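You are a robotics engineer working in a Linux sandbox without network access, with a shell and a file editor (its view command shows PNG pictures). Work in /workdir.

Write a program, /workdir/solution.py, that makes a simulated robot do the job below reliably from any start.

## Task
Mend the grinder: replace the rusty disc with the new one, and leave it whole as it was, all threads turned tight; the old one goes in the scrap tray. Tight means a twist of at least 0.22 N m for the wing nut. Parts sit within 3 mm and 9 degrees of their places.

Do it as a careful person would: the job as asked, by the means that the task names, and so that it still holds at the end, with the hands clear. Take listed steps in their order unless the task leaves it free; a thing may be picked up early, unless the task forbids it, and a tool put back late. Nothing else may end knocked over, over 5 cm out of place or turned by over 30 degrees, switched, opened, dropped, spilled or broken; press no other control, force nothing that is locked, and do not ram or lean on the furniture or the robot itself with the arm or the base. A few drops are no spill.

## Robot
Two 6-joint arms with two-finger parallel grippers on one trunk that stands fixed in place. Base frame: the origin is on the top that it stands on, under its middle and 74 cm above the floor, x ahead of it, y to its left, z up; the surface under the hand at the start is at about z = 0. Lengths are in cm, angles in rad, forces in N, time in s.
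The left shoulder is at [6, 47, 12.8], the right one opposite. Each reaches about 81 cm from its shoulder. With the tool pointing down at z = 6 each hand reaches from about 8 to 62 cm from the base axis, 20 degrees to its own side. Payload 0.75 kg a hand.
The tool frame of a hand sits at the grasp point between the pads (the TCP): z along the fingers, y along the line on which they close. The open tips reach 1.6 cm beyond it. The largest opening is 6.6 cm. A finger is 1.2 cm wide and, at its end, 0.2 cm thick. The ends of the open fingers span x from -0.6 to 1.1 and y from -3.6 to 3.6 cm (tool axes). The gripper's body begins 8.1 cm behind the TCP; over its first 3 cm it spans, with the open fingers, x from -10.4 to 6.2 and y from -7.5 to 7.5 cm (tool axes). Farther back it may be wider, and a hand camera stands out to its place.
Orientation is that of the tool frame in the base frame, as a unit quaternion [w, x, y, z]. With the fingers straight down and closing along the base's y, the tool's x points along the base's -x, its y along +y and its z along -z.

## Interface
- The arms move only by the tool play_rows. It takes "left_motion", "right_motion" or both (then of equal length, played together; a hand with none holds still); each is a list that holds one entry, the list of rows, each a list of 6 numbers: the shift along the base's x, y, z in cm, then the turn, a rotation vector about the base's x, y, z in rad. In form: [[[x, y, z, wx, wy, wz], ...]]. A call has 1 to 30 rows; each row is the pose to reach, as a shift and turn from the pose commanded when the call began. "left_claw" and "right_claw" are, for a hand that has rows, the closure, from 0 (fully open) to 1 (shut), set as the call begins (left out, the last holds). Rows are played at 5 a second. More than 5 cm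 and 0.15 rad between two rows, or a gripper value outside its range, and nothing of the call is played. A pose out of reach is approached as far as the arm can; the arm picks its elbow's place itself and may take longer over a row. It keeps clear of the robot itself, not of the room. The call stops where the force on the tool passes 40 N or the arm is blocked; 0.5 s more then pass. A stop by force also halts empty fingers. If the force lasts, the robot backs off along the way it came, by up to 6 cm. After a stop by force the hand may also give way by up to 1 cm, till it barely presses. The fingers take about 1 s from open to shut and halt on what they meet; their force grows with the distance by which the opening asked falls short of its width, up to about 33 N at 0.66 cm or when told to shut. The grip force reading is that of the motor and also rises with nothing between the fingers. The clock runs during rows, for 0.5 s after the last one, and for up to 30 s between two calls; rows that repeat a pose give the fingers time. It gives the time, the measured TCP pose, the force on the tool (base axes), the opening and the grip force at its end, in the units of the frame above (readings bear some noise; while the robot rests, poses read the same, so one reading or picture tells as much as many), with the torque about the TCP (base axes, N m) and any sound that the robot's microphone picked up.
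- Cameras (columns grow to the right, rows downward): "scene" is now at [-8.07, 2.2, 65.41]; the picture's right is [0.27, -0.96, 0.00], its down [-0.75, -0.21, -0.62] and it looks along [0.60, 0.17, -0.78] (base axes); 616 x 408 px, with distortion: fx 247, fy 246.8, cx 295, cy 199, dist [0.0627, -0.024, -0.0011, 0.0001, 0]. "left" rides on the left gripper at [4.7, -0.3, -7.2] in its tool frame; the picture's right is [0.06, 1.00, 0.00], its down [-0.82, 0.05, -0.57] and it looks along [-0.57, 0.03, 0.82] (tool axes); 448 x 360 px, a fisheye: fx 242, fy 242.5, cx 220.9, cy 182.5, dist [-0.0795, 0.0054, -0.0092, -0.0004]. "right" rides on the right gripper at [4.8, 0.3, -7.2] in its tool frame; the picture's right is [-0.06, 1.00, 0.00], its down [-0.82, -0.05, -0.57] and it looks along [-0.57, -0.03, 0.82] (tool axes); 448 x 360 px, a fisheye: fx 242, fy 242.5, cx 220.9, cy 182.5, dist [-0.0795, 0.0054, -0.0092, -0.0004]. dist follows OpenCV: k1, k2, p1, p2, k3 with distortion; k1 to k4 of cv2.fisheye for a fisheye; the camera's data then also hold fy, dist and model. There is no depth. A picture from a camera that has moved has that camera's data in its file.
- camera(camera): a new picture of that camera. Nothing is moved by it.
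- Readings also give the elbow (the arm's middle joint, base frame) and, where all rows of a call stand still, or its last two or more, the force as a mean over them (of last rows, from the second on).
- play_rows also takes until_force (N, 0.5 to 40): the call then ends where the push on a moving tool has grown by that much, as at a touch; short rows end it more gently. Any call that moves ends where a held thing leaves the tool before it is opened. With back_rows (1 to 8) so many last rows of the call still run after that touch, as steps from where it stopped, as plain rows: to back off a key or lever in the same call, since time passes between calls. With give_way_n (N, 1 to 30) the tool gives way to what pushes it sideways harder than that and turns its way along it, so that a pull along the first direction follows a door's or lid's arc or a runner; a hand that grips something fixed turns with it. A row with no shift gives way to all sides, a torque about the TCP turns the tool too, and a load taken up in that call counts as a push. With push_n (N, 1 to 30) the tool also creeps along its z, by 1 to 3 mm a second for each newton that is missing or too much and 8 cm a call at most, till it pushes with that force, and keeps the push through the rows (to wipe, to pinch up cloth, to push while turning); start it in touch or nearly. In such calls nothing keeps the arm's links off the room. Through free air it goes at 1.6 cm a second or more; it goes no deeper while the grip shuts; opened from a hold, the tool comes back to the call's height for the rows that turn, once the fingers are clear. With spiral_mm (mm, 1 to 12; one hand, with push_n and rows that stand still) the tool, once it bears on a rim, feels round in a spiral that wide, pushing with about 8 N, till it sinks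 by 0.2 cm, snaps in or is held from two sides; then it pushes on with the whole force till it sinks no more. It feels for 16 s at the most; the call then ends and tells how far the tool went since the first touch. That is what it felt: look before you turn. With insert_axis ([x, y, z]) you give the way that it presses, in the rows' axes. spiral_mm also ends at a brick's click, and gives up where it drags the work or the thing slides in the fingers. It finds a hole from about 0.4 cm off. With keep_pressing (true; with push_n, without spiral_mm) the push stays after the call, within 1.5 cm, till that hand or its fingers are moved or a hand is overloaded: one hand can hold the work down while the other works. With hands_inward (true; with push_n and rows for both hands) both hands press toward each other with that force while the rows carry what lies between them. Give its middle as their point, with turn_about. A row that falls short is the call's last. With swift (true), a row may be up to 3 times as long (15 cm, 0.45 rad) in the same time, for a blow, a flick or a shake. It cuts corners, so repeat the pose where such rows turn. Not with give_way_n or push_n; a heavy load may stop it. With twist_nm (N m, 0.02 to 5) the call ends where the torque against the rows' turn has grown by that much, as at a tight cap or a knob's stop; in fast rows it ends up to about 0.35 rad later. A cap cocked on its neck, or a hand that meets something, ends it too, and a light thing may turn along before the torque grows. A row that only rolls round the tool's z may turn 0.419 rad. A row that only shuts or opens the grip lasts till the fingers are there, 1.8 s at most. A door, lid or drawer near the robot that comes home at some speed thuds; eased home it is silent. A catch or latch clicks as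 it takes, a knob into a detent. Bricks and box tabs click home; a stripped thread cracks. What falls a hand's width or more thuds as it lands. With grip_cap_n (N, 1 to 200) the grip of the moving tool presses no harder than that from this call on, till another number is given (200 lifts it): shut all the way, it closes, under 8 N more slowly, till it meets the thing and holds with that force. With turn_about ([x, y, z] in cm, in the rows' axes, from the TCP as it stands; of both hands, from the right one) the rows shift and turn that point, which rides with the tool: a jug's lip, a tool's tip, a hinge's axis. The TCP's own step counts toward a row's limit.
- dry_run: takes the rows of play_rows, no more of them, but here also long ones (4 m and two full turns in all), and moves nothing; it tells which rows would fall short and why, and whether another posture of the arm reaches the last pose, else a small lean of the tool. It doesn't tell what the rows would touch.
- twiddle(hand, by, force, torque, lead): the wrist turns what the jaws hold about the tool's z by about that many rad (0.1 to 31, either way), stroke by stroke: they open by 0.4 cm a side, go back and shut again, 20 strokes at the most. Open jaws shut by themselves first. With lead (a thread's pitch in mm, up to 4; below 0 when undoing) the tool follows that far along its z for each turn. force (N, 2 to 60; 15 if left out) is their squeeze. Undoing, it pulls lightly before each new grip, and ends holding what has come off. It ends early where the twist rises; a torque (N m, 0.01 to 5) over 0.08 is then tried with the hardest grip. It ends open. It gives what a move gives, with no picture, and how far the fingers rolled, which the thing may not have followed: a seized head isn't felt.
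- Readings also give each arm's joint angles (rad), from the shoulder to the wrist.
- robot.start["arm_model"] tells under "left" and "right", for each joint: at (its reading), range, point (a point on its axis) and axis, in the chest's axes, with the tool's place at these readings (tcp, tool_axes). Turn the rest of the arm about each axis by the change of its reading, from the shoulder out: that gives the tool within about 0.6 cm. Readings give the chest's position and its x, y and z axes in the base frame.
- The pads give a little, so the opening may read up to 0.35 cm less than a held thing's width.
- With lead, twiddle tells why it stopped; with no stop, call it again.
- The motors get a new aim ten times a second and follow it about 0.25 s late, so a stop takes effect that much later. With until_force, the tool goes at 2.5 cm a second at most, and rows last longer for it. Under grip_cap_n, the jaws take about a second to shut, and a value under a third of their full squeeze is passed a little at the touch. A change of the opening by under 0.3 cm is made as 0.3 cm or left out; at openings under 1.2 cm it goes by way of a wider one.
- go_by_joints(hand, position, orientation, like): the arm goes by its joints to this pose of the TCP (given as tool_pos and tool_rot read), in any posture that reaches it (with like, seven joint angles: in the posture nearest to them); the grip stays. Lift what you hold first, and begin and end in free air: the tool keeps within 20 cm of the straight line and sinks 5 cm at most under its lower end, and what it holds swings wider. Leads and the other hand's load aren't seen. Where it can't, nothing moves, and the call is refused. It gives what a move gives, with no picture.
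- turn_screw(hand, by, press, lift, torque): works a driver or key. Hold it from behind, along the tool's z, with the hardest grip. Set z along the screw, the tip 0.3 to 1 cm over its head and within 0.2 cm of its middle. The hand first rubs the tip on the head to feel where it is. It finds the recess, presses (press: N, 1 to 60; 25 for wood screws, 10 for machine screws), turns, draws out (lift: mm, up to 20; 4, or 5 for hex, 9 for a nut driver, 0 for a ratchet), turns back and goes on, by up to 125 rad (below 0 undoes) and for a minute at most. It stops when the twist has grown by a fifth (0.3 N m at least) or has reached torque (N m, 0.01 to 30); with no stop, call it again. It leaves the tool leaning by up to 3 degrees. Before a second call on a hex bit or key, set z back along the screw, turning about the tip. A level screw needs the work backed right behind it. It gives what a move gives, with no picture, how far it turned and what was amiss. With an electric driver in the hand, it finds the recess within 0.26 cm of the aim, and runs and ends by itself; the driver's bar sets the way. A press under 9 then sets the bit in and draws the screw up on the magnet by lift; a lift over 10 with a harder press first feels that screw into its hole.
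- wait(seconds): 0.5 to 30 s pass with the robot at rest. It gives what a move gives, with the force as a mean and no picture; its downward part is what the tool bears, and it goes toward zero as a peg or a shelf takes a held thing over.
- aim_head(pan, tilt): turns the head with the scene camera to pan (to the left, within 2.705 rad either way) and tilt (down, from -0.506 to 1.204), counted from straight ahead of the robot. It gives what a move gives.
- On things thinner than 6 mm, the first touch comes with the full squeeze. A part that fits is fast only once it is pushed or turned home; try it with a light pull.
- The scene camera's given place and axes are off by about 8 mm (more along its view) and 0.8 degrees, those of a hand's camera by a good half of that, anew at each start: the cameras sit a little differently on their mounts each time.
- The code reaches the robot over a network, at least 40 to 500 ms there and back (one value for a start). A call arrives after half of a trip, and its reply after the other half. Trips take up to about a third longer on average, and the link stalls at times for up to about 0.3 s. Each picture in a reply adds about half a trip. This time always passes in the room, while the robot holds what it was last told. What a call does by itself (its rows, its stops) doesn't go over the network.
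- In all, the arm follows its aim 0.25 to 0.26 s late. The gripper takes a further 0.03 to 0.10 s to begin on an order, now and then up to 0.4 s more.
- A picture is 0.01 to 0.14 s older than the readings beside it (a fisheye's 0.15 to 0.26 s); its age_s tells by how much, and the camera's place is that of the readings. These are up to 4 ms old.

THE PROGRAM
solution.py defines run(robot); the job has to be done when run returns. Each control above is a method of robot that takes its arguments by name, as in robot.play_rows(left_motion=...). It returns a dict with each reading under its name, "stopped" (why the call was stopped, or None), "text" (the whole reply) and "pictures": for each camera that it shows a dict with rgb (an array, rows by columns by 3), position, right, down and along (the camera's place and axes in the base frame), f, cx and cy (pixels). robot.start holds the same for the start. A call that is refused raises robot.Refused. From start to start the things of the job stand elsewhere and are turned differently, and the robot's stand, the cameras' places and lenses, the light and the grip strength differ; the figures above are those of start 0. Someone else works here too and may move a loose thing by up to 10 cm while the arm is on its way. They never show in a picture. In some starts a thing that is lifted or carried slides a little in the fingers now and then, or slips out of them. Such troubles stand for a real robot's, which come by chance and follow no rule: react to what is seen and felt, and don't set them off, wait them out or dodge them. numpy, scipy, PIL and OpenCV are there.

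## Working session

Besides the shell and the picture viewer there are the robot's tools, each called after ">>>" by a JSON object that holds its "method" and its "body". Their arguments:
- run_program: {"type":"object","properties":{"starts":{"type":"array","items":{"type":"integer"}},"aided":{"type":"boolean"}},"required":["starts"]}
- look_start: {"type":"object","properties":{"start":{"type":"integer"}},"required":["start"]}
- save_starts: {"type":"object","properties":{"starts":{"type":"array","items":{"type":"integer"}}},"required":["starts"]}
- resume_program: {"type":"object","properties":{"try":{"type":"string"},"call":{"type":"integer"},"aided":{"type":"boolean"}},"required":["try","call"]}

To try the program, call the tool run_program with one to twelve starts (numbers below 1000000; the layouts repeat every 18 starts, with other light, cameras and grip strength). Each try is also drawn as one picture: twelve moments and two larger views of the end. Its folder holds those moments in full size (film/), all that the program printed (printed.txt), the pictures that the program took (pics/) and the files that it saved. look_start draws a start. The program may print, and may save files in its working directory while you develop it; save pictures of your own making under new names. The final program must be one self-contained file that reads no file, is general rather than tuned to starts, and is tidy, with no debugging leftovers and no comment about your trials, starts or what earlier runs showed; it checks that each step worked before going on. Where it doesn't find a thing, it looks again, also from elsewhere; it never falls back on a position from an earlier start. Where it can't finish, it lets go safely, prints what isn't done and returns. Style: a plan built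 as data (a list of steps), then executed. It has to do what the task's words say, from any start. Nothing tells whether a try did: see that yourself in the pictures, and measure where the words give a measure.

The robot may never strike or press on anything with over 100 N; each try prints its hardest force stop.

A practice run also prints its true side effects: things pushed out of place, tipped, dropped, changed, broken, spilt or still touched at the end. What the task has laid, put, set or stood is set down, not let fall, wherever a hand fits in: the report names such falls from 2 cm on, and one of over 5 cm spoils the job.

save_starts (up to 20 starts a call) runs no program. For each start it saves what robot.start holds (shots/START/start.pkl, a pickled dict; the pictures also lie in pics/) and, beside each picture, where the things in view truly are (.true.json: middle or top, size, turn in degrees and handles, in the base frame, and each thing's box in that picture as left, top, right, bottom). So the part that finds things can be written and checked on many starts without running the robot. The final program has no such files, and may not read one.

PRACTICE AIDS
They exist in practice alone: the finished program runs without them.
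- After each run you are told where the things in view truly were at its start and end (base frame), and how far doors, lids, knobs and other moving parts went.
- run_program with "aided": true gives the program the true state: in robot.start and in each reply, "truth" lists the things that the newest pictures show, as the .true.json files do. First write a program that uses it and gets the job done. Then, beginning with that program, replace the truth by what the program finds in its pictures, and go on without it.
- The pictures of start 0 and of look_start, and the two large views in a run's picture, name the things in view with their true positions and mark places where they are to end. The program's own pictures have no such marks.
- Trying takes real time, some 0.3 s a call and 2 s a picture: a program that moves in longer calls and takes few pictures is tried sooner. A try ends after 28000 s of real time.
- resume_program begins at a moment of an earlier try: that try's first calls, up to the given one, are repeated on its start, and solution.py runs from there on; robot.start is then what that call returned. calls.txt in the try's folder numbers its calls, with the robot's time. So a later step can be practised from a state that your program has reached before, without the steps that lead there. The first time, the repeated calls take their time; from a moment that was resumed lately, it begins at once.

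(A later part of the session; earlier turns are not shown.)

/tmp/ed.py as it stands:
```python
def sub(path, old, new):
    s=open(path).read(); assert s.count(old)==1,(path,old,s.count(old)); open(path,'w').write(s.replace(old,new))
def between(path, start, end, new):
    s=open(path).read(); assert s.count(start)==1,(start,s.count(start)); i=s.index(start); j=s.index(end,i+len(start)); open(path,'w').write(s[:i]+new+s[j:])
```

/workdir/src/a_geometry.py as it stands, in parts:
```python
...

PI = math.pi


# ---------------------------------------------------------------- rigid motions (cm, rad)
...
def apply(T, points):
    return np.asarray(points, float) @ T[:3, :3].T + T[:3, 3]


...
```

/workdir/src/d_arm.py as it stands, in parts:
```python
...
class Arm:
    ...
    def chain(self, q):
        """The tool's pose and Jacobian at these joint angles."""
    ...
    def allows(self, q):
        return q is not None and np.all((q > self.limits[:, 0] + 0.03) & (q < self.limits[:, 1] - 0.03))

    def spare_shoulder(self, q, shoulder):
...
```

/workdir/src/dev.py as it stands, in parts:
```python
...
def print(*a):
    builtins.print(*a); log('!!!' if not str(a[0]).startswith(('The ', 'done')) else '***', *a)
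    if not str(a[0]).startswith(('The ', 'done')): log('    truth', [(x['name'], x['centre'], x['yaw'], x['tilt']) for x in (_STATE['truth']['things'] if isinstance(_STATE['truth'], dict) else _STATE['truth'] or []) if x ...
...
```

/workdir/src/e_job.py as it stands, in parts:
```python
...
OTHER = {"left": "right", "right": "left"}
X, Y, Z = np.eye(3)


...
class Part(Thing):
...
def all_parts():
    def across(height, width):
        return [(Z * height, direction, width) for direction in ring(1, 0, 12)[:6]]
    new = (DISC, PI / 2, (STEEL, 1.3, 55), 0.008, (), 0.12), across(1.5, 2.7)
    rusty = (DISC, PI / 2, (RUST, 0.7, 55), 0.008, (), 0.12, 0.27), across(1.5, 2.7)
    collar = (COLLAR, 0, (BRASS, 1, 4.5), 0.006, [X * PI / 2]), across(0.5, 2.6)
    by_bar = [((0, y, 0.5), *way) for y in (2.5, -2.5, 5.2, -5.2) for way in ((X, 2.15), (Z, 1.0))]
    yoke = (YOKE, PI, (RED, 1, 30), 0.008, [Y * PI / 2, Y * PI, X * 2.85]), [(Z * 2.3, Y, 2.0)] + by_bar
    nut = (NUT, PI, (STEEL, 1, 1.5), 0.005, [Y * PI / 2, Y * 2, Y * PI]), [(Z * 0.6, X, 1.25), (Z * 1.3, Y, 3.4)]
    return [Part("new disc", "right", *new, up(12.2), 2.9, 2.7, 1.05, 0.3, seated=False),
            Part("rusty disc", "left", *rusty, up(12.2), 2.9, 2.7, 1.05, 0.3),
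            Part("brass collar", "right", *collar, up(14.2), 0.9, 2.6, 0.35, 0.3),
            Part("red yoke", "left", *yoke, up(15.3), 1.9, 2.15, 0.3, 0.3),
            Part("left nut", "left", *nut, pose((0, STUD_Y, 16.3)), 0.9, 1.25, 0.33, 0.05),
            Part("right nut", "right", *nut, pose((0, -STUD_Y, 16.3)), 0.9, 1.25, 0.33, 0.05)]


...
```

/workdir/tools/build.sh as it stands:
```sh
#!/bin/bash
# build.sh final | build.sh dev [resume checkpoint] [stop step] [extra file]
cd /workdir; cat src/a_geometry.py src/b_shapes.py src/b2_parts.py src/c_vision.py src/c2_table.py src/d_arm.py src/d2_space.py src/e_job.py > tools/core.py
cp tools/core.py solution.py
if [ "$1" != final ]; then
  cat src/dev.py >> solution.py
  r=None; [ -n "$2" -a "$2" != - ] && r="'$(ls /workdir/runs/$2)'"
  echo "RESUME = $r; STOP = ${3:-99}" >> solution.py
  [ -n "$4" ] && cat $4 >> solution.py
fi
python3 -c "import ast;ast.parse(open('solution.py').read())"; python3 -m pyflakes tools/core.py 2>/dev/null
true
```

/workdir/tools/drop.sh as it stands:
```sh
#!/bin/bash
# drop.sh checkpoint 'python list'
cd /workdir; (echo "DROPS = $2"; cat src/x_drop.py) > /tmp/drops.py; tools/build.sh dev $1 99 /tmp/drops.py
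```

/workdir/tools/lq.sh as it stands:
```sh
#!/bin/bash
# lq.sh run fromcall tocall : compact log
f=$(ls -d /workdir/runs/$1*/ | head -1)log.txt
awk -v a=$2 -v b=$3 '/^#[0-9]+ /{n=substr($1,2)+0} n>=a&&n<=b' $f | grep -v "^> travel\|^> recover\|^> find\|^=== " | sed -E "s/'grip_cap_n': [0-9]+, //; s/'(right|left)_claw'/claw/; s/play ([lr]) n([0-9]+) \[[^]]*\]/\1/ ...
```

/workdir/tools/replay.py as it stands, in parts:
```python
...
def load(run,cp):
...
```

```bash
cd /workdir && W=140 tools/lq.sh 035 226 330 | grep -v "best(" | grep -v "^ fit joined\|camera scene" | head -150
```

```text
#227 r -> [18.53 -20.99 23.01] lean 0.7 hd -0 F [1.20 1.30 1.30] op 4.37 
#228 r -> [21.02 -35.93 26.01] lean 0.1 hd -0 F [1.10 0.40 0.60] op 4.37 
#229 l -> [14.09 17.08 22.90] lean 0.1 hd 0 F [0.50 -0.70 -1.30] op 3.95 
#230 l -> [14.21 17.05 8.19] lean 0.1 hd -0 F [0.40 -0.90 0.70] op 3.95 
#231 camera left
 fit YOKE score 0.66 n 394 strain 0.1 [14.06 17.15 -0.12] lean 0.2 hd 90
> choose_grip red yoke 
#232 l {claw: 0.4} -> [14.21 17.05 8.19] lean 0.1 hd -0 F [0.42 -0.73 0.38] op 3.95 
#233 l -> [14.45 17.08 4.74] lean 0.2 hd 0 F [0.80 -1.30 -0.20] op 3.95 
#234 camera left
 fit YOKE score 0.67 n 462 strain 0.8 [14.08 17.12 -0.05] lean 0.4 hd 90
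#235 l -> [14.37 17.07 2.92] lean 0.4 hd -0 F [0.70 -1.20 -1.60] op 3.95 
#236 camera left
 fit YOKE score 0.65 n 513 strain 1.4 [14.05 17.12 0.00] lean 0.5 hd 90
#237 l -> [14.55 17.22 1.84] lean 0.3 hd -0 F [-0.50 1.40 -0.30] op 3.95 
#238 l -> [14.44 16.97 1.95] lean 0.8 hd -0 F [1.10 0.40 1.10] op 3.95 
#239 l -> [14.35 17.00 1.92] lean 0.7 hd -0 F [0.90 -1.00 0.50] op 3.95 
#240 l -> [14.39 17.19 1.83] lean 0.3 hd -0 F [-0.20 1.80 -0.60] op 3.95 
#241 l -> [14.48 17.18 1.88] lean 0.5 hd -0 F [0.90 -0.40 -1.50] op 3.95 
#242 l -> [14.31 17.14 1.87] lean 0.5 hd -0 F [0.00 -1.10 -0.80] op 3.95 
#243 l -> [14.38 17.13 1.86] lean 0.6 hd -0 F [0.30 -2.20 -1.20] op 3.95 
> take red yoke 
#244 l {claw: 1.0} -> [14.35 17.12 1.86] lean 0.5 hd -0 F [1.12 -2.27 -0.23] op 2.17 
#245 l {'until_force': 18} -> [14.31 17.22 4.72] lean 0.1 hd -0 F [0.50 -0.90 -2.90] op 2.17 
< take None [([13.5, 17.1, 4.4], 1.0, 0)] [([20.0, 1.0, 8.6], -90.0, 0)]
#246 l -> [14.30 17.09 22.03] lean 0.3 hd 0 F [0.80 -3.30 -0.80] op 2.17 
#247 l -> [19.77 7.17 21.81] lean 0.1 hd -0 F [0.30 -0.40 -2.30] op 2.17 
#248 l {claw: 0.0} -> [19.78 7.16 21.84] lean 0.1 hd -0 F [-0.65 1.04 -1.39] op 6.61 
#249 wait r n1 [0.00 0.00 0.00 0.00 0.00 0.00] {'seconds': 1} -> [20.98 -35.98 26.02] lean 0.1 hd -0 F [0.39 0.02 0.14] op 4.37 
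#250 l -> [19.84 7.11 23.12] lean 0.3 hd 0 F [1.40 -3.00 2.20] op 6.61 
#251 l {claw: 0.24} -> [19.84 7.12 23.13] lean 0.3 hd 0 F [0.07 0.04 -0.26] op 5.02 
DROPPED [([23.1, 14.5, 1.5], 16.0, 0)]
> pick_up red yoke
> examine red yoke 
#252 l -> [21.05 36.20 26.05] lean 0.1 hd -0 F [0.30 1.10 1.80] op 5.02 
> examine red yoke 
#254 r -> [52.27 -35.34 23.02] lean 0.2 hd 0 F [1.30 0.40 -0.50] op 4.37 
#255 r -> [52.06 -35.29 8.23] lean 0.1 hd 0 F [-0.30 -0.10 0.30] op 4.37 
#256 camera right
 fit YOKE score 0.17 n 375 strain 0.9 [53.55 -33.74 0.09] lean 1.0 hd 141
 fit YOKE score 0.21 n 329 strain 11.9 [52.57 -33.96 0.96] lean 89.5 hd 110
 fit YOKE score 0.27 n 215 strain 27.6 [55.85 -32.59 3.58] lean 1.0 hd 113
 fit YOKE score 0.18 n 337 strain 3.9 [51.99 -34.22 3.85] lean 16.3 hd -63
 fit YOKE score 0.24 n 472 strain 6.0 [50.50 -34.82 1.29] lean 10.2 hd 109
 fit YOKE score 0.19 n 269 strain 6.0 [53.26 -33.60 -0.06] lean 87.2 hd 116
 fit YOKE score 0.16 n 194 strain 10.2 [54.10 -31.31 3.67] lean 12.0 hd 109
 fit YOKE score 0.33 n 189 strain 21.5 [51.53 -37.88 2.48] lean 55.1 hd 38
#257 r -> [52.23 -35.24 23.10] lean 0.1 hd -0 F [6.30 1.30 2.40] op 4.37 
#258 r -> [20.92 -36.11 25.68] lean 0.2 hd 0 F [0.00 -0.50 -0.80] op 4.37 
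#259 l -> [17.91 19.98 22.66] lean 0.2 hd -0 F [0.30 -0.70 0.90] op 5.02 
#260 camera left
> examine red yoke 
#261 l -> [27.22 14.46 22.65] lean 28.5 hd -0 F [-2.10 1.20 -1.20] op 5.02 
#262 l -> [26.91 14.64 6.92] lean 28.6 hd 0 F [0.00 1.00 -0.50] op 5.02 
#263 camera left
 fit YOKE score 0.67 n 418 strain 0.3 [23.63 14.54 -0.05] lean 0.6 hd -74
> choose_grip red yoke 
#264 l {claw: 0.4} -> [26.90 14.62 6.95] lean 28.6 hd 0 F [-1.55 1.40 -0.60] op 3.91 
#265 l -> [26.64 15.36 4.68] lean 17.4 hd 15 F [0.20 -1.60 -0.70] op 3.91 
#266 camera left
 fit YOKE score 0.71 n 368 strain 3.4 [23.65 14.57 -0.14] lean 0.9 hd -75
#267 l -> [26.60 15.33 2.69] lean 17.3 hd 16 F [2.00 -0.90 0.60] op 3.91 
#268 camera left
 fit YOKE score 0.71 n 412 strain 0.8 [23.61 14.57 -0.09] lean 0.5 hd -74
#269 l -> [26.61 15.38 1.60] lean 17.1 hd 16 F [1.70 -0.70 -1.30] op 3.91 
> take red yoke 
#270 l {claw: 1.0} -> [26.59 15.38 1.61] lean 17.2 hd 16 F [0.54 -0.33 -0.28] op 2.17 
#271 l {'until_force': 18} -> [26.49 15.55 2.46] lean 17.0 hd 16 F [2.50 -1.70 -2.20] op 2.17 
< take None [([23.1, 14.7, 2.4], 16.0, 0)] [([20.0, 1.0, 8.6], -90.0, 0)]
> free_spot red yoke
< free_spot [14.00 21.00 0.00] lean 0.0 hd -0 [([23.1, 14.7, 2.4], 16.0, 0)] [([20.0, 1.0, 8.6], -90.0, 0)]
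> set_down red yoke 
#273 l -> [26.47 15.74 22.91] lean 16.9 hd 15 F [0.30 -0.80 -3.50] op 2.17 
#274 l -> [16.91 21.00 22.74] lean 17.6 hd -0 F [-1.40 1.40 -3.50] op 2.17 
#275 l -> [17.44 21.02 3.75] lean 17.6 hd 0 F [0.50 -0.80 -2.60] op 2.17 
#276 camera left
 fit YOKE score 0.76 n 422 strain 0.2 [14.34 21.04 2.03] lean 0.4 hd -90
#277 l {'until_force': 5} -> [17.40 21.08 1.61] lean 17.9 hd 0 F [1.40 -1.10 0.00] op 2.17 stopped in row 12  force on the tool changed by a
> let_go red yoke
#278 l -> [17.35 21.15 1.65] lean 18.0 hd 0 F [0.15 0.26 -4.04] op 2.17 
#279 l {claw: 0.49} -> [17.31 21.07 1.64] lean 18.1 hd 0 F [0.45 -0.38 -2.32] op 3.34 
#280 l -> [18.35 21.12 5.25] lean 18.0 hd 1 F [0.90 -0.50 -0.40] op 3.34 
#281 camera left
< let_go [([13.7, 21.0, 1.5], 1.0, 0)] [([20.0, 1.0, 8.6], -90.0, 0)]
 fit YOKE score 0.68 n 378 strain 1.3 [14.25 21.13 -0.20] lean 1.2 hd -90
> pick_up red yoke
> examine red yoke 
#282 l -> [18.30 21.23 7.88] lean 18.2 hd 0 F [-1.70 1.40 -1.90] op 3.34 
#283 l -> [14.25 20.91 8.14] lean 0.3 hd -0 F [-0.90 2.80 -1.40] op 3.34 
#284 camera left
 fit YOKE score 0.65 n 396 strain 0.0 [14.22 21.11 -0.04] lean 0.2 hd -90
> choose_grip red yoke 
#285 l {claw: 0.4} -> [14.26 20.88 8.15] lean 0.3 hd -0 F [-0.68 1.99 -0.14] op 3.95 
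#286 l -> [14.50 20.96 4.95] lean 0.2 hd 0 F [0.30 0.50 -0.30] op 3.95 
#287 camera left
 fit YOKE score 0.63 n 469 strain 1.8 [14.23 21.10 0.01] lean 1.0 hd -89
#288 l -> [14.63 21.06 3.07] lean 0.7 hd 0 F [0.30 -1.20 -0.90] op 3.95 
#289 camera left
 fit YOKE score 0.63 n 512 strain 1.6 [14.20 21.09 0.05] lean 1.1 hd -90
#290 l -> [14.48 21.09 1.92] lean 1.0 hd 1 F [0.10 -0.30 -0.10] op 3.95 
> take red yoke 
#291 l {claw: 1.0} -> [14.48 21.09 1.94] lean 1.0 hd 1 F [0.15 -0.06 0.14] op 2.17 
#292 l {'until_force': 18} -> [14.47 21.14 4.95] lean 0.8 hd 0 F [0.40 -1.80 -3.40] op 2.17 
< take None [([13.7, 21.0, 4.5], 1.0, 0)] [([20.0, 1.0, 8.6], -90.0, 0)]
> free_spot red yoke
< free_spot [9.00 16.00 0.00] lean 0.0 hd -0 [([13.7, 21.0, 4.5], 1.0, 0)] [([20.0, 1.0, 8.6], -90.0, 0)]
> set_down red yoke 
#294 l -> [14.39 21.09 22.79] lean 0.6 hd 0 F [1.50 0.10 -3.00] op 2.17 
#295 l -> [9.27 15.95 23.01] lean 0.1 hd 0 F [0.00 -0.90 -2.90] op 2.17 
#296 l -> [9.27 15.93 4.16] lean 0.3 hd -0 F [-0.20 0.80 -2.10] op 2.17 
#297 camera left
 fit YOKE score 0.66 n 517 strain 2.8 [8.98 15.93 2.07] lean 0.6 hd -90
#298 l {'until_force': 5} -> [9.40 15.91 2.18] lean 0.4 hd -0 F [-0.80 1.10 -1.10] op 2.17 stopped in row 11  force on the tool changed by a
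> let_go red yoke
#299 l -> [9.47 16.07 2.20] lean 0.2 hd -0 F [-0.20 0.36 -4.54] op 2.17 
#300 l {claw: 0.4} -> [9.54 16.04 2.29] lean 0.1 hd 0 F [0.07 -0.40 -3.16] op 3.95 
#301 l -> [9.64 15.93 6.04] lean 0.3 hd 0 F [0.00 -0.20 -0.40] op 3.95 
#302 camera left
< let_go [([8.8, 15.9, 1.5], 0.0, 0)] [([20.0, 1.0, 8.6], -90.0, 0)]
 fit YOKE score 0.61 n 435 strain 0.3 [9.31 16.10 -0.08] lean 0.4 hd -90
#303 l -> [9.64 15.93 6.05] lean 0.3 hd 0 F [0.31 -0.90 -0.53] op 3.95 
#304 l -> [9.48 16.02 23.36] lean 0.7 hd 0 F [-0.60 -2.00 2.40] op 3.95 
#305 l -> [21.16 35.98 25.95] lean 0.2 hd -0 F [-0.60 0.30 -0.90] op 3.95 
RESULT True [([8.8, 15.9, 1.5], 0.0, 0)]
>>> DROP red yoke (24, 22, 8) 0 1.4 0
> pick_up red yoke
> examine red yoke 
#307 l -> [9.33 15.97 22.92] lean 0.2 hd -0 F [0.20 0.20 0.00] op 3.95 
#308 l -> [9.33 16.40 8.09] lean 0.3 hd -0 F [-0.60 1.60 -0.30] op 3.95 
#309 camera left
 fit YOKE score 0.63 n 396 strain 0.2 [9.28 16.10 -0.10] lean 0.4 hd 90
> choose_grip red yoke 
#310 l {claw: 0.4} -> [9.33 16.36 8.11] lean 0.3 hd -0 F [-0.21 1.28 -0.31] op 3.95 
#311 l -> [9.54 16.06 4.81] lean 0.5 hd -0 F [-0.70 0.30 -1.20] op 3.95 
#312 camera left
 fit YOKE score 0.61 n 464 strain 2.3 [9.25 16.07 -0.00] lean 0.6 hd 90
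#313 l -> [9.47 16.17 2.99] lean 0.2 hd -0 F [-1.00 1.40 -0.90] op 3.95 
#314 l -> [9.67 15.92 3.18] lean 0.5 hd -0 F [0.20 0.20 0.10] op 3.95 
#315 l -> [9.63 15.92 3.07] lean 0.6 hd -0 F [0.00 -1.10 -0.10] op 3.95 
#316 l -> [9.62 16.00 3.06] lean 0.4 hd -0 F [-0.20 -0.30 0.20] op 3.95 
#317 camera left
 fit YOKE score 0.59 n 511 strain 1.3 [9.24 16.05 0.03] lean 0.6 hd 90
#318 l -> [9.65 16.09 1.81] lean 0.2 hd -0 F [-0.40 0.90 -1.20] op 3.95 
#319 l -> [9.62 16.08 1.88] lean 0.1 hd -0 F [0.80 0.20 -0.40] op 3.95 
> take red yoke 
#320 l {claw: 1.0} -> [9.60 16.06 1.89] lean 0.1 hd -0 F [-0.28 1.33 -0.26] op 2.17 
#321 l {'until_force': 18} -> [9.49 16.18 4.77] lean 0.4 hd -0 F [-0.50 -0.60 -2.50] op 2.17 
< take None [([8.7, 16.1, 4.4], 0.0, 0)] [([20.0, 1.0, 8.6], -90.0, 0)]
#322 l -> [9.44 16.06 23.12] lean 0.5 hd -0 F [-0.90 0.90 -2.70] op 2.17 
#323 l -> [11.97 22.05 22.65] lean 79.8 hd 0 F [2.00 -0.30 -2.10] op 2.17 
```

```bash
cd /workdir && grep -n "^#806" runs/035_start35/log.txt | cut -c200-700; python3 - <<'E'
import pickle,numpy as np
np.set_printoptions(precision=1,suppress=True)
s=pickle.load(open('shots/0/start.pkl','rb')) if __import__('os').path.exists('shots/0/start.pkl') else None
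m=s['arm_model']['right']; print(np.array(m['point']), m['tcp'], np.array(m['range']))
ev=pickle.load(open('runs/035_start35/events.pkl','rb'))
for e in ev:
    if e['kind']=='play' and e['n'] in (805,806,808,809):
        T=e['read']; print(e['n'], e['joints'].round(2).tolist(), T[:3,3], (T@[0,0,-20,1])[:3], (T@[0,0,-25,1])[:3])
E
n=$(grep -n "^#804" runs/035_start35/log.txt | head -1 | cut -d: -f1); sed -n "$n,$((n+40))p" runs/035_start35/log.txt | grep "best(" | cut -c1-60 | sort -u -k3,6 | head
```

```text
he arm can': "row 17 (row 17: the arm would meet the robot's body; short by 0.6 cm and 0.07 rad)"}
[[  6.  -47.   -4.8]
 [  6.  -47.    0. ]
 [  6.  -47.    0. ]
 [ 13.  -34.8  27.1]
 [ 22.3 -18.5  34.2]
 [ 27.  -10.4  37.8]
 [ 26.9 -10.6  27.3]] [26.79, -10.72, 17.83] [[-3.1  3.1]
 [-1.8  1.2]
 [ 0.   0. ]
 [ 0.   3.1]
 [-3.1  3.1]
 [-1.8  2.2]
 [-3.1  3.1]]
805 [1.53, 0.53, 0.86, -0.12, 1.44, -0.2] [10.7  8.8 22.5] [ 8.   2.7 41.3] [ 7.4  1.1 46.1]
806 [1.76, 0.64, 0.78, -0.26, 1.08, -1.75] [-2.  17.  22.5] [-4.1  4.4 37.9] [-4.6  1.2 41.7]
808 [1.77, 0.5, 0.95, -0.31, 1.08, -1.48] [-0.5 13.5 24.4] [-3.6  1.4 40. ] [-4.4 -1.7 43.9]
809 [1.77, 0.45, 1.03, -0.33, 1.09, -1.38] [ 0.1 12.  24.4] [-3.4  0.2 40.2] [-4.3 -2.7 44.1]
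   best(F0 at [22.20 -4.59 3.07]) NUT score 0.57 n 39 strain
   best(F0 at [23.92 0.22 14.60]) NUT score 0.21 n 196 strai
```

```bash
cd /workdir && python3 - <<'E'
import sys; sys.path.insert(0,'tools')
from ed import *
sub('src/d_arm.py','''        return q is not None and np.all((q > self.limits[:, 0] + 0.03) & (q < self.limits[:, 1] - 0.03))
''','''        """Whether the joints are within their ranges and the wrist is not behind the trunk."""
        if q is None:
            return False
        x, y, _ = apply(self.chain(q)[0], -20 * Z)
        return (x > 7 or y * self.sign > 10) and np.all((q > self.limits[:, 0] + 0.03) & (q < self.limits[:, 1] - 0.03))
''')
sub('src/e_job.py','X, Y, Z = np.eye(3)\n','')
sub('src/a_geometry.py','PI = math.pi\n','PI = math.pi\nX, Y, Z = np.eye(3)\n')
sub('src/e_job.py','[X * PI / 2]), across(0.5, 2.6)','[X * PI / 2]), across(0.5, 2.6) + [(Z * 0.5, Z, 1.0)]')
E
grep -n "\bX\b\|\bZ\b\|\bY\b" src/c_vision.py src/c2_table.py src/b*.py | wc -l
tools/drop.sh 030_start35/cp_226.pkl '[("red yoke",(24,22,7.5),0,-1.45,0),("brass collar",(19,-1,22),0,0,0),("brass collar",(21,-3,20),0,0,0)]'
```

```text
29
```

>>> {"method": "resume_program", "body": {"try": "030_start35", "call": 226, "aided": true}}

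```text
start 35: the program ran to its end; ended at 1061 s after 176 calls; force stops 0; side effects: none; picture: runs/036_start35/film.png
truly, at the start (base frame, cm): new disc middle [34.2, -18.8, 1.9], turned -10.0 degrees; brass collar middle [22.8, 1.0, 14.7], turned -90.0 degrees; red yoke middle [22.8, 1.0, 16.8], turned -90.0 degrees; wing nut middle [22.8, 7.2, 17.3], turned -90.0 degrees; wing nut middle [22.8, -5.2, 17.3], turned -90.0 degrees; rusty disc middle [22.8, 1.0, 13.2], turned -90.0 degrees; mill scrap top [29.4, 31.6, 0.4], turned -108.0 degrees; masa grinder middle [20.0, 1.0, 8.6], turned -90.0 degrees; spares board middle [30.5, -20.4, 0.5], turned -59.0 degrees; scrap tray middle [29.4, 31.6, 1.1], turned -108.0 degrees; masa grinder leaflet middle [55.2, 40.7, 13.3], turned -92.0 degrees
truly, at the end (base frame, cm): new disc middle [34.2, -18.8, 1.9], turned -10.0 degrees; brass collar middle [17.9, -2.6, 3.7], turned -49.0 degrees; red yoke middle [13.4, 18.3, 1.5], turned 0.0 degrees; wing nut middle [27.3, 17.4, 1.0], turned -21.0 degrees; wing nut middle [12.9, -15.5, 1.0], turned -21.0 degrees; rusty disc middle [22.8, 1.0, 13.2], turned -90.0 degrees; mill scrap top [30.0, 33.9, 0.4], turned -100.0 degrees; masa grinder middle [20.0, 1.0, 8.6], turned -90.0 degrees; spares board middle [30.5, -20.4, 0.5], turned -59.0 degrees; scrap tray middle [30.0, 33.9, 1.1], turned -100.0 degrees; masa grinder leaflet middle [55.2, 40.7, 13.3], turned -92.0 degrees
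RESULT 276 red yoke [([33.2, 22.1, 1.5], 4.0, 0)] -> True [([13.4, 18.3, 1.5], 0.0, 0)] 62
fetch_part brass collar: the jaws could not get round the brass collar where it lay
fetch_part brass collar: the jaws could not get round the brass collar where it lay
fetch_part brass collar: the jaws could not get round the brass collar where it lay
fetch_part brass collar: the jaws could not get round the brass collar where it lay
fetch_part brass collar: the jaws could not get round the brass collar where it lay
fetch_part brass collar: the jaws could not get round the brass collar where it lay
fetch_part brass collar: the jaws could not get round the brass collar where it lay
fetch_part brass collar: the jaws could not get round the brass collar where it lay
fetch_part brass collar: the jaws could not get round the brass collar where it lay
fetch_part brass collar: the jaws could not get round the brass collar where it lay
RESULT 351 brass collar [([17.9, -2.6, 3.7], -49.0, 180)] -> False [([17.9, -2.6, 3.7], -49.0, 180)] 240
fetch_part brass collar: the jaws could not get round the brass collar where it lay
fetch_part brass collar: the jaws could not get round the brass collar where it lay
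fetch_part brass collar: the jaws could not get round the brass collar where it lay
fetch_part brass collar: the jaws could not get round the brass collar where it lay
fetch_part brass collar: the jaws could not get round the brass collar where it lay
fetch_part brass collar: the jaws could not get round the brass collar where it lay
fetch_part brass collar: the jaws could not get round the brass collar where it lay
fetch_part brass collar: the jaws could not get round the brass collar where it lay
fetch_part brass collar: the jaws could not get round the brass collar where it lay
fetch_part brass collar: the jaws could not get round the brass collar where it lay
setup brass collar the jaws could not get round the brass collar where it lay
```

```bash
cd /workdir && tools/build.sh dev - 99 && grep -c "" solution.py
```

```text
1828
```

>>> {"method": "run_program", "body": {"starts": [37,38,39,40,41,42,43,44,45,46,47,48], "aided": true}}

```text
start 37: the program ran to its end; ended at 1255 s after 549 calls; force stops 0; side effects: none; picture: runs/037_start37/film.png
truly, at the start (base frame, cm): new disc middle [21.1, -21.4, 1.7], turned -79.0 degrees; brass collar middle [22.8, 1.0, 14.7], turned -90.0 degrees; red yoke middle [22.8, 1.0, 16.8], turned -90.0 degrees; wing nut middle [22.8, 7.2, 17.3], turned -90.0 degrees; wing nut middle [22.8, -5.2, 17.3], turned -90.0 degrees; rusty disc middle [22.8, 1.0, 13.2], turned -90.0 degrees; mill scrap top [33.5, 27.0, 0.4], turned -77.0 degrees; masa grinder middle [20.0, 1.0, 8.6], turned -90.0 degrees; scrap tray middle [33.5, 27.0, 1.1], turned -77.0 degrees; spares board middle [29.0, -27.9, 0.5], turned -83.0 degrees
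truly, at the end (base frame, cm): new disc middle [22.8, 1.0, 13.2], turned 1.0 degrees; brass collar middle [22.8, 1.1, 14.7], turned -78.0 degrees; red yoke middle [22.8, 1.1, 16.8], turned -90.0 degrees; wing nut middle [22.8, 7.2, 17.3], turned 64.0 degrees; wing nut middle [22.8, -5.2, 17.3], turned -157.0 degrees; rusty disc middle [33.5, 27.1, 1.4], turned 0.0 degrees; mill scrap top [33.5, 27.0, 0.4], turned -77.0 degrees; spares board middle [29.0, -27.9, 0.5], turned -83.0 degrees; scrap tray middle [33.5, 27.0, 1.1], turned -77.0 degrees; masa grinder leaflet middle [56.9, 39.7, 13.3], turned -97.0 degrees; masa grinder middle [20.0, 1.0, 8.6], turned -90.0 degrees; pink t-shirt middle [58.6, -37.6, 3.3], its own corners (two of the hem, then the upper outer ends) [[49.3, -39.8, 0.6], [57.9, -41.7, 0.2], [66.4, -44.7, 0.2], [54.7, -28.3, 0.1]], the middle of its top edge [67.5, -34.1, 1.5], 22% lying open
lay_aside left nut: the left arm was stopped: stopped in row 7 (left hand): the held thing left the tool; the commanded pose is now the measured one
The left nut is tight at 0.34 N m.
The right nut is tight at 0.36 N m.
done 1254.0

start 38: the program ran to its end; ended at 1167 s after 537 calls; force stops 0; side effects: none; picture: runs/037_start38/film.png
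truly, at the start (base frame, cm): new disc middle [28.3, -20.7, 1.9], turned 169.0 degrees; brass collar middle [22.8, 1.0, 14.7], turned -90.0 degrees; red yoke middle [22.8, 1.0, 16.8], turned -90.0 degrees; wing nut middle [22.8, 7.2, 17.3], turned -90.0 degrees; wing nut middle [22.8, -5.2, 17.3], turned -90.0 degrees; rusty disc middle [22.8, 1.0, 13.2], turned -90.0 degrees; mill scrap top [36.0, 30.2, 0.4], turned -55.0 degrees; masa grinder middle [20.0, 1.0, 8.6], turned -90.0 degrees; spares board middle [34.8, -21.2, 0.5], turned -104.0 degrees; scrap tray middle [36.0, 30.2, 1.1], turned -55.0 degrees
truly, at the end (base frame, cm): new disc middle [22.8, 0.9, 13.2], turned -91.0 degrees; brass collar middle [22.8, 0.9, 14.7], turned -88.0 degrees; red yoke middle [22.7, 1.0, 16.8], turned -90.0 degrees; wing nut middle [22.8, 7.2, 17.3], turned 64.0 degrees; wing nut middle [22.8, -5.2, 17.3], turned -147.0 degrees; rusty disc middle [35.8, 30.2, 1.4], turned 0.0 degrees; mill scrap top [36.0, 30.2, 0.4], turned -55.0 degrees; scrap tray middle [36.0, 30.2, 1.1], turned -55.0 degrees; spares board middle [34.8, -21.2, 0.5], turned -104.0 degrees; masa grinder middle [20.0, 1.0, 8.6], turned -90.0 degrees; masa grinder leaflet middle [59.6, 41.3, 13.3], turned -90.0 degrees; pink t-shirt middle [58.6, -37.6, 3.3], its own corners (two of the hem, then the upper outer ends) [[49.3, -39.8, 0.6], [57.9, -41.7, 0.2], [66.4, -44.7, 0.2], [54.7, -28.3, 0.1]], the middle of its top edge [67.5, -34.1, 1.5], 22% lying open
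fit new disc: the right arm was stopped: stopped in row 5 (right hand): the held thing left the tool; the commanded pose is now the measured one
The left nut is tight at 0.36 N m.
The right nut is tight at 0.34 N m.
done 1166.0

start 39: the program ran to its end; ended at 1057 s after 549 calls; force stops 0; side effects: none; picture: runs/037_start39/film.png
truly, at the start (base frame, cm): new disc middle [18.9, -29.7, 1.7], turned -59.0 degrees; brass collar middle [22.8, 1.0, 14.7], turned -90.0 degrees; red yoke middle [22.8, 1.0, 16.8], turned -90.0 degrees; wing nut middle [22.8, 7.2, 17.3], turned -90.0 degrees; wing nut middle [22.8, -5.2, 17.3], turned -90.0 degrees; rusty disc middle [22.8, 1.0, 13.2], turned -90.0 degrees; mill scrap top [26.4, 34.2, 0.4], turned -123.0 degrees; masa grinder middle [20.0, 1.0, 8.6], turned -90.0 degrees; spares board middle [27.0, -26.5, 0.5], turned -89.0 degrees; scrap tray middle [26.4, 34.2, 1.1], turned -123.0 degrees
truly, at the end (base frame, cm): new disc middle [22.8, 1.0, 13.2], turned 0.0 degrees; brass collar middle [22.9, 1.0, 14.7], turned -87.0 degrees; red yoke middle [22.8, 1.0, 16.8], turned -90.0 degrees; wing nut middle [22.9, 7.2, 17.3], turned 45.0 degrees; wing nut middle [22.8, -5.2, 17.3], turned -154.0 degrees; rusty disc middle [26.4, 34.4, 1.4], turned 1.0 degrees; mill scrap top [26.4, 34.2, 0.4], turned -123.0 degrees; scrap tray middle [26.4, 34.2, 1.1], turned -123.0 degrees; spares board middle [27.0, -26.5, 0.5], turned -89.0 degrees; masa grinder leaflet middle [56.4, 38.5, 13.3], turned -93.0 degrees; masa grinder middle [20.0, 1.0, 8.6], turned -90.0 degrees; pink t-shirt middle [58.6, -37.6, 3.3], its own corners (two of the hem, then the upper outer ends) [[49.3, -39.8,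 0.6], [57.9, -41.7, 0.2], [66.4, -44.7, 0.2], [54.7, -28.3, 0.1]], the middle of its top edge [67.5, -34.1, 1.5], 22% lying open
fit brass collar: the brass collar did not come up: stopped in row 6 (right hand): the held thing left the tool; the commanded pose is now the measured one
The left nut is tight at 0.39 N m.
The right nut is tight at 0.37 N m.
done 1056.9

start 40: the program ran to its end; ended at 1064 s after 525 calls; force stops 0; side effects: none; picture: runs/037_start40/film.png
truly, at the start (base frame, cm): new disc middle [35.2, -21.0, 1.7], turned 50.0 degrees; brass collar middle [22.8, 1.0, 14.7], turned -90.0 degrees; red yoke middle [22.8, 1.0, 16.8], turned -90.0 degrees; wing nut middle [22.8, 7.2, 17.3], turned -90.0 degrees; wing nut middle [22.8, -5.2, 17.3], turned -90.0 degrees; rusty disc middle [22.8, 1.0, 13.2], turned -90.0 degrees; mill scrap top [24.5, 24.3, 0.4], turned -104.0 degrees; masa grinder middle [20.0, 1.0, 8.6], turned -90.0 degrees; scrap tray middle [24.5, 24.3, 1.1], turned -104.0 degrees; spares board middle [31.5, -28.1, 0.5], turned -98.0 degrees; masa grinder leaflet middle [53.9, 37.3, 13.3], turned -102.0 degrees
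truly, at the end (base frame, cm): new disc middle [22.9, 1.0, 13.2], turned 180.0 degrees; brass collar middle [22.8, 1.0, 14.7], turned -91.0 degrees; red yoke middle [22.9, 0.9, 16.8], turned -90.0 degrees; wing nut middle [22.9, 7.1, 17.3], turned 69.0 degrees; wing nut middle [22.8, -5.3, 17.3], turned -168.0 degrees; rusty disc middle [24.5, 24.4, 1.4], turned -1.0 degrees; mill scrap top [24.5, 24.3, 0.4], turned -104.0 degrees; scrap tray middle [24.5, 24.3, 1.1], turned -104.0 degrees; spares board middle [31.5, -28.1, 0.5], turned -98.0 degrees; masa grinder leaflet middle [53.9, 37.3, 13.3], turned -102.0 degrees; masa grinder middle [20.0, 1.0, 8.6], turned -90.0 degrees; pink t-shirt middle [58.6, -37.6, 3.3], its own corners (two of the hem, then the upper outer ends) [[49.3, -39.8, 0.6], [57.9, -41.7, 0.2], [66.4, -44.7, 0.2], [54.7, -28.3, 0.1]], the middle of its top edge [67.5, -34.1, 1.5], 22% lying open
The left nut is tight at 0.37 N m.
The right nut is tight at 0.37 N m.
done 1063.6

start 41: the program ran to its end; ended at 1118 s after 528 calls; force stops 0; side effects: none; picture: runs/037_start41/film.png
truly, at the start (base frame, cm): new disc middle [22.7, -28.0, 1.9], turned 30.0 degrees; brass collar middle [22.8, 1.0, 14.7], turned -90.0 degrees; red yoke middle [22.8, 1.0, 16.8], turned -90.0 degrees; wing nut middle [22.8, 7.2, 17.3], turned -90.0 degrees; wing nut middle [22.8, -5.2, 17.3], turned -90.0 degrees; rusty disc middle [22.8, 1.0, 13.2], turned -90.0 degrees; mill scrap top [27.9, 32.6, 0.4], turned -95.0 degrees; masa grinder middle [20.0, 1.0, 8.6], turned -90.0 degrees; spares board middle [29.6, -26.2, 0.5], turned -92.0 degrees; scrap tray middle [27.9, 32.6, 1.1], turned -95.0 degrees
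truly, at the end (base frame, cm): new disc middle [22.8, 1.0, 13.2], turned 90.0 degrees; brass collar middle [22.9, 1.0, 14.7], turned -91.0 degrees; red yoke middle [22.8, 1.0, 16.8], turned -90.0 degrees; wing nut middle [22.8, 7.2, 17.3], turned 67.0 degrees; wing nut middle [22.8, -5.2, 17.3], turned -161.0 degrees; rusty disc middle [27.9, 32.8, 1.4], turned 0.0 degrees; mill scrap top [27.9, 32.6, 0.4], turned -95.0 degrees; scrap tray middle [27.9, 32.6, 1.1], turned -95.0 degrees; spares board middle [29.6, -26.2, 0.5], turned -92.0 degrees; masa grinder middle [20.0, 1.0, 8.6], turned -90.0 degrees; masa grinder leaflet middle [60.1, 38.9, 13.3], turned -89.0 degrees; pink t-shirt middle [58.6, -37.6, 3.3], its own corners (two of the hem, then the upper outer ends) [[49.3, -39.8, 0.6], [57.9, -41.7, 0.2], [66.4, -44.7, 0.2], [54.7, -28.3, 0.1]], the middle of its top edge [67.5, -34.1, 1.5], 22% lying open
The left nut is tight at 0.39 N m.
The right nut is tight at 0.35 N m.
done 1117.8

start 42: the program ran to its end; ended at 1142 s after 575 calls; force stops 0; side effects: none; picture: runs/037_start42/film.png
truly, at the start (base frame, cm): new disc middle [21.1, -28.4, 1.8], turned 31.0 degrees; brass collar middle [22.8, 1.0, 14.7], turned -90.0 degrees; red yoke middle [22.8, 1.0, 16.8], turned -90.0 degrees; wing nut middle [22.8, 7.2, 17.3], turned -90.0 degrees; wing nut middle [22.8, -5.2, 17.3], turned -90.0 degrees; rusty disc middle [22.8, 1.0, 13.2], turned -90.0 degrees; mill scrap top [25.9, 25.3, 0.4], turned -101.0 degrees; masa grinder middle [20.0, 1.0, 8.6], turned -90.0 degrees; spares board middle [27.0, -20.9, 0.5], turned -81.0 degrees; scrap tray middle [25.9, 25.3, 1.1], turned -101.0 degrees
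truly, at the end (base frame, cm): new disc middle [22.8, 1.0, 13.2], turned 91.0 degrees; brass collar middle [22.8, 0.9, 14.7], turned -90.0 degrees; red yoke middle [22.8, 1.0, 16.8], turned -90.0 degrees; wing nut middle [22.8, 7.2, 17.3], turned -123.0 degrees; wing nut middle [22.8, -5.2, 17.3], turned -163.0 degrees; rusty disc middle [25.9, 25.3, 1.4], turned -1.0 degrees; mill scrap top [25.9, 25.3, 0.4], turned -101.0 degrees; scrap tray middle [25.9, 25.3, 1.1], turned -101.0 degrees; spares board middle [27.0, -20.9, 0.5], turned -81.0 degrees; masa grinder leaflet middle [57.1, 39.6, 13.3], turned -92.0 degrees; masa grinder middle [20.0, 1.0, 8.6], turned -90.0 degrees; pink t-shirt middle [58.6, -37.6, 3.3], its own corners (two of the hem, then the upper outer ends) [[49.3, -39.8, 0.6], [57.9, -41.7, 0.2], [66.4, -44.7, 0.2], [54.7, -28.3, 0.1]], the middle of its top edge [67.5, -34.1, 1.5], 22% lying open
fit new disc: the new disc did not come up: stopped in row 11 (right hand): the held thing left the tool; the commanded pose is now the measured one
The left nut is tight at 0.38 N m.
The right nut is tight at 0.39 N m.
done 1142.1

start 43: the program ran to its end; ended at 1048 s after 523 calls; force stops 0; side effects: none; picture: runs/037_start43/film.png
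truly, at the start (base frame, cm): new disc middle [33.4, -32.1, 1.0], turned -132.0 degrees; brass collar middle [22.8, 1.0, 14.7], turned -90.0 degrees; red yoke middle [22.8, 1.0, 16.8], turned -90.0 degrees; wing nut middle [22.8, 7.2, 17.3], turned -90.0 degrees; wing nut middle [22.8, -5.2, 17.3], turned -90.0 degrees; rusty disc middle [22.8, 1.0, 13.2], turned -90.0 degrees; mill scrap top [25.5, 23.8, 0.4], turned -78.0 degrees; masa grinder middle [20.0, 1.0, 8.6], turned -90.0 degrees; spares board middle [26.4, -18.9, 0.5], turned -116.0 degrees; scrap tray middle [25.5, 23.8, 1.1], turned -78.0 degrees; masa grinder leaflet middle [52.7, 39.4, 13.3], turned -91.0 degrees
truly, at the end (base frame, cm): new disc middle [22.8, 1.0, 13.2], turned 0.0 degrees; brass collar middle [22.9, 0.9, 14.7], turned -91.0 degrees; red yoke middle [22.9, 1.0, 16.8], turned -90.0 degrees; wing nut middle [22.9, 7.2, 17.3], turned 57.0 degrees; wing nut middle [22.8, -5.2, 17.3], turned -162.0 degrees; rusty disc middle [25.5, 24.0, 1.4], turned -1.0 degrees; mill scrap top [25.5, 23.8, 0.4], turned -78.0 degrees; scrap tray middle [25.5, 23.8, 1.1], turned -78.0 degrees; spares board middle [26.4, -18.9, 0.5], turned -116.0 degrees; masa grinder leaflet middle [52.7, 39.4, 13.3], turned -91.0 degrees; masa grinder middle [20.0, 1.0, 8.6], turned -90.0 degrees; pink t-shirt middle [58.6, -37.6, 3.3], its own corners (two of the hem, then the upper outer ends) [[49.3, -39.8, 0.6], [57.9, -41.7, 0.2], [66.4, -44.7, 0.2], [54.7, -28.3, 0.1]], the middle of its top edge [67.5, -34.1, 1.5], 22% lying open
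The left nut is tight at 0.46 N m.
The right nut is tight at 0.38 N m.
done 1047.7

start 44: the program ran to its end; ended at 1266 s after 579 calls; force stops 0; side effects: none; picture: runs/037_start44/film.png
truly, at the start (base frame, cm): new disc middle [29.4, -32.4, 1.9], turned 79.0 degrees; brass collar middle [22.8, 1.0, 14.7], turned -90.0 degrees; red yoke middle [22.8, 1.0, 16.8], turned -90.0 degrees; wing nut middle [22.8, 7.2, 17.3], turned -90.0 degrees; wing nut middle [22.8, -5.2, 17.3], turned -90.0 degrees; rusty disc middle [22.8, 1.0, 13.2], turned -90.0 degrees; mill scrap top [26.4, 29.6, 0.4], turned -69.0 degrees; masa grinder middle [20.0, 1.0, 8.6], turned -90.0 degrees; spares board middle [31.3, -24.7, 0.5], turned -67.0 degrees; scrap tray middle [26.4, 29.6, 1.1], turned -69.0 degrees; masa grinder leaflet middle [53.0, 37.7, 13.3], turned -97.0 degrees
truly, at the end (base frame, cm): new disc middle [22.9, 1.0, 13.2], turned -179.0 degrees; brass collar middle [22.9, 0.9, 14.7], turned -88.0 degrees; red yoke middle [22.9, 0.9, 16.8], turned -89.0 degrees; wing nut middle [22.8, 7.1, 17.3], turned 72.0 degrees; wing nut middle [22.9, -5.3, 17.3], turned -179.0 degrees; rusty disc middle [26.4, 29.6, 1.4], turned 0.0 degrees; mill scrap top [26.4, 29.6, 0.4], turned -70.0 degrees; scrap tray middle [26.4, 29.6, 1.1], turned -70.0 degrees; spares board middle [31.3, -24.7, 0.5], turned -67.0 degrees; masa grinder leaflet middle [53.0, 37.7, 13.3], turned -97.0 degrees; masa grinder middle [20.0, 0.9, 8.6], turned -89.0 degrees; pink t-shirt middle [58.6, -37.6, 3.3], its own corners (two of the hem, then the upper outer ends) [[49.3, -39.8, 0.6], [57.9, -41.7, 0.2], [66.4, -44.7, 0.2], [54.7, -28.3, 0.1]], the middle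 of its top edge [67.5, -34.1, 1.5], 22% lying open
screw_on left nut: the left nut is no longer where it was
screw_on left nut: the left nut did not take the thread
screw_on left nut: the left nut did not take the thread
The left nut is tight at 0.42 N m.
The right nut is tight at 0.34 N m.
done 1266.0

start 45: the program ran to its end; ended at 1223 s after 527 calls; force stops 0; side effects: none; picture: runs/037_start45/film.png
truly, at the start (base frame, cm): new disc middle [35.0, -28.9, 1.9], turned -103.0 degrees; brass collar middle [22.8, 1.0, 14.7], turned -90.0 degrees; red yoke middle [22.8, 1.0, 16.8], turned -90.0 degrees; wing nut middle [22.8, 7.2, 17.3], turned -90.0 degrees; wing nut middle [22.8, -5.2, 17.3], turned -90.0 degrees; rusty disc middle [22.8, 1.0, 13.2], turned -90.0 degrees; mill scrap top [27.2, 32.2, 0.4], turned -82.0 degrees; masa grinder middle [20.0, 1.0, 8.6], turned -90.0 degrees; spares board middle [29.2, -23.2, 0.5], turned -94.0 degrees; scrap tray middle [27.2, 32.2, 1.1], turned -82.0 degrees; masa grinder leaflet middle [53.8, 39.6, 13.3], turned -93.0 degrees
truly, at the end (base frame, cm): new disc middle [22.8, 0.9, 13.2], turned 0.0 degrees; brass collar middle [22.8, 1.0, 14.7], turned -111.0 degrees; red yoke middle [22.8, 0.9, 16.8], turned -90.0 degrees; wing nut middle [22.8, 7.2, 17.3], turned 92.0 degrees; wing nut middle [22.8, -5.2, 17.3], turned -166.0 degrees; rusty disc middle [27.3, 32.5, 1.4], turned 0.0 degrees; mill scrap top [27.2, 32.2, 0.4], turned -82.0 degrees; scrap tray middle [27.2, 32.2, 1.1], turned -82.0 degrees; spares board middle [29.2, -23.2, 0.5], turned -94.0 degrees; masa grinder leaflet middle [53.8, 39.6, 13.3], turned -93.0 degrees; masa grinder middle [20.0, 1.0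, 8.6], turned -90.0 degrees; pink t-shirt middle [58.6, -37.6, 3.3], its own corners (two of the hem, then the upper outer ends) [[49.3, -39.8, 0.6], [57.9, -41.7, 0.2], [66.4, -44.7, 0.2], [54.7, -28.3, 0.1]], the middle of its top edge [67.5, -34.1, 1.5], 22% lying open
fit brass collar: the brass collar is no longer where it was
The left nut is tight at 0.34 N m.
The right nut is tight at 0.39 N m.
done 1221.8

start 46: the program ran to its end; ended at 1248 s after 532 calls; force stops 0; side effects: none; picture: runs/037_start46/film.png
truly, at the start (base frame, cm): new disc middle [31.2, -28.2, 1.9], turned 124.0 degrees; brass collar middle [22.8, 1.0, 14.7], turned -90.0 degrees; red yoke middle [22.8, 1.0, 16.8], turned -90.0 degrees; wing nut middle [22.8, 7.2, 17.3], turned -90.0 degrees; wing nut middle [22.8, -5.2, 17.3], turned -90.0 degrees; rusty disc middle [22.8, 1.0, 13.2], turned -90.0 degrees; mill scrap top [25.3, 29.1, 0.4], turned -120.0 degrees; masa grinder middle [20.0, 1.0, 8.6], turned -90.0 degrees; spares board middle [30.5, -21.4, 0.5], turned -107.0 degrees; scrap tray middle [25.3, 29.1, 1.1], turned -120.0 degrees; masa grinder leaflet middle [52.5, 39.6, 13.3], turned -80.0 degrees
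truly, at the end (base frame, cm): new disc middle [22.8, 1.0, 13.2], turned -180.0 degrees; brass collar middle [22.9, 1.1, 14.7], turned -88.0 degrees; red yoke middle [22.8, 1.0, 16.8], turned -90.0 degrees; wing nut middle [22.8, 7.2, 17.3], turned -116.0 degrees; wing nut middle [22.8, -5.2, 17.3], turned -165.0 degrees; rusty disc middle [25.5, 29.2, 1.4], turned 0.0 degrees; mill scrap top [25.3, 29.1, 0.4], turned -120.0 degrees; scrap tray middle [25.3, 29.1, 1.1], turned -120.0 degrees; spares board middle [30.5, -21.4, 0.5], turned -107.0 degrees; masa grinder leaflet middle [52.5, 39.6, 13.3], turned -80.0 degrees; masa grinder middle [20.0, 1.0, 8.6], turned -90.0 degrees; pink t-shirt middle [58.6, -37.6, 3.3], its own corners (two of the hem, then the upper outer ends) [[49.3, -39.8, 0.6], [57.9, -41.7, 0.2], [66.4, -44.7, 0.2], [54.7, -28.3, 0.1]], the middle of its top edge [67.5, -34.1, 1.5], 22% lying open
The left nut is tight at 0.33 N m.
The right nut is tight at 0.37 N m.
done 1246.5

start 47: the program ran to its end; ended at 1048 s after 513 calls; force stops 0; side effects: none; picture: runs/037_start47/film.png
truly, at the start (base frame, cm): new disc middle [30.7, -32.4, 1.8], turned 4.0 degrees; brass collar middle [22.8, 1.0, 14.7], turned -90.0 degrees; red yoke middle [22.8, 1.0, 16.8], turned -90.0 degrees; wing nut middle [22.8, 7.2, 17.3], turned -90.0 degrees; wing nut middle [22.8, -5.2, 17.3], turned -90.0 degrees; rusty disc middle [22.8, 1.0, 13.2], turned -90.0 degrees; mill scrap top [25.0, 25.6, 0.4], turned -97.0 degrees; masa grinder middle [20.0, 1.0, 8.6], turned -90.0 degrees; spares board middle [25.1, -26.1, 0.5], turned -78.0 degrees; scrap tray middle [25.0, 25.6, 1.1], turned -97.0 degrees; masa grinder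 leaflet middle [52.9, 38.5, 13.3], turned -106.0 degrees
truly, at the end (base frame, cm): new disc middle [22.8, 1.0, 13.2], turned 90.0 degrees; brass collar middle [22.8, 1.0, 14.7], turned -88.0 degrees; red yoke middle [22.7, 1.1, 16.8], turned -90.0 degrees; wing nut middle [22.8, 7.2, 17.3], turned 68.0 degrees; wing nut middle [22.8, -5.2, 17.3], turned -159.0 degrees; rusty disc middle [25.0, 25.8, 1.4], turned 1.0 degrees; mill scrap top [25.0, 25.6, 0.4], turned -97.0 degrees; spares board middle [25.1, -26.1, 0.5], turned -78.0 degrees; scrap tray middle [25.0, 25.6, 1.1], turned -97.0 degrees; masa grinder leaflet middle [52.9, 38.5, 13.3], turned -106.0 degrees; masa grinder middle [20.0, 1.0, 8.6], turned -90.0 degrees; pink t-shirt middle [58.6, -37.6, 3.3], its own corners (two of the hem, then the upper outer ends) [[49.3, -39.8, 0.6], [57.9, -41.7, 0.2], [66.4, -44.7, 0.2], [54.7, -28.3, 0.1]], the middle of its top edge [67.5, -34.1, 1.5], 22% lying open
The left nut is tight at 0.33 N m.
The right nut is tight at 0.36 N m.
done 1047.8

start 48: the program ran to its end; ended at 1235 s after 530 calls; force stops 0; side effects: none; picture: runs/037_start48/film.png
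truly, at the start (base frame, cm): new disc middle [34.6, -30.8, 1.9], turned 107.0 degrees; brass collar middle [22.8, 1.0, 14.7], turned -90.0 degrees; red yoke middle [22.8, 1.0, 16.8], turned -90.0 degrees; wing nut middle [22.8, 7.2, 17.3], turned -90.0 degrees; wing nut middle [22.8, -5.2, 17.3], turned -90.0 degrees; rusty disc middle [22.8, 1.0, 13.2], turned -90.0 degrees; mill scrap top [27.3, 31.2, 0.4], turned -106.0 degrees; masa grinder middle [20.0, 1.0, 8.6], turned -90.0 degrees; scrap tray middle [27.3, 31.2, 1.1], turned -106.0 degrees; spares board middle [33.4, -26.0, 0.5], turned -119.0 degrees; masa grinder leaflet middle [58.0, 39.5, 13.3], turned -89.0 degrees
truly, at the end (base frame, cm): new disc middle [22.8, 1.0, 13.2], turned 179.0 degrees; brass collar middle [22.8, 1.1, 14.7], turned -82.0 degrees; red yoke middle [22.8, 1.1, 16.8], turned -90.0 degrees; wing nut middle [22.8, 7.2, 17.3], turned 63.0 degrees; wing nut middle [22.8, -5.2, 17.3], turned 43.0 degrees; rusty disc middle [27.3, 31.3, 1.4], turned -2.0 degrees; mill scrap top [27.3, 31.2, 0.4], turned -106.0 degrees; scrap tray middle [27.3, 31.2, 1.1], turned -106.0 degrees; spares board middle [33.4, -26.0, 0.5], turned -119.0 degrees; masa grinder leaflet middle [58.0, 39.5, 13.3], turned -89.0 degrees; masa grinder middle [20.0, 1.0, 8.6], turned -90.0 degrees; pink t-shirt middle [58.6, -37.6, 3.3], its own corners (two of the hem, then the upper outer ends) [[49.3, -39.8, 0.6], [57.9, -41.7, 0.2], [66.4, -44.7, 0.2], [54.7, -28.3, 0.1]], the middle of its top edge [67.5, -34.1, 1.5], 22% lying open
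The left nut is tight at 0.40 N m.
The right nut is tight at 0.35 N m.
done 1234.2
```

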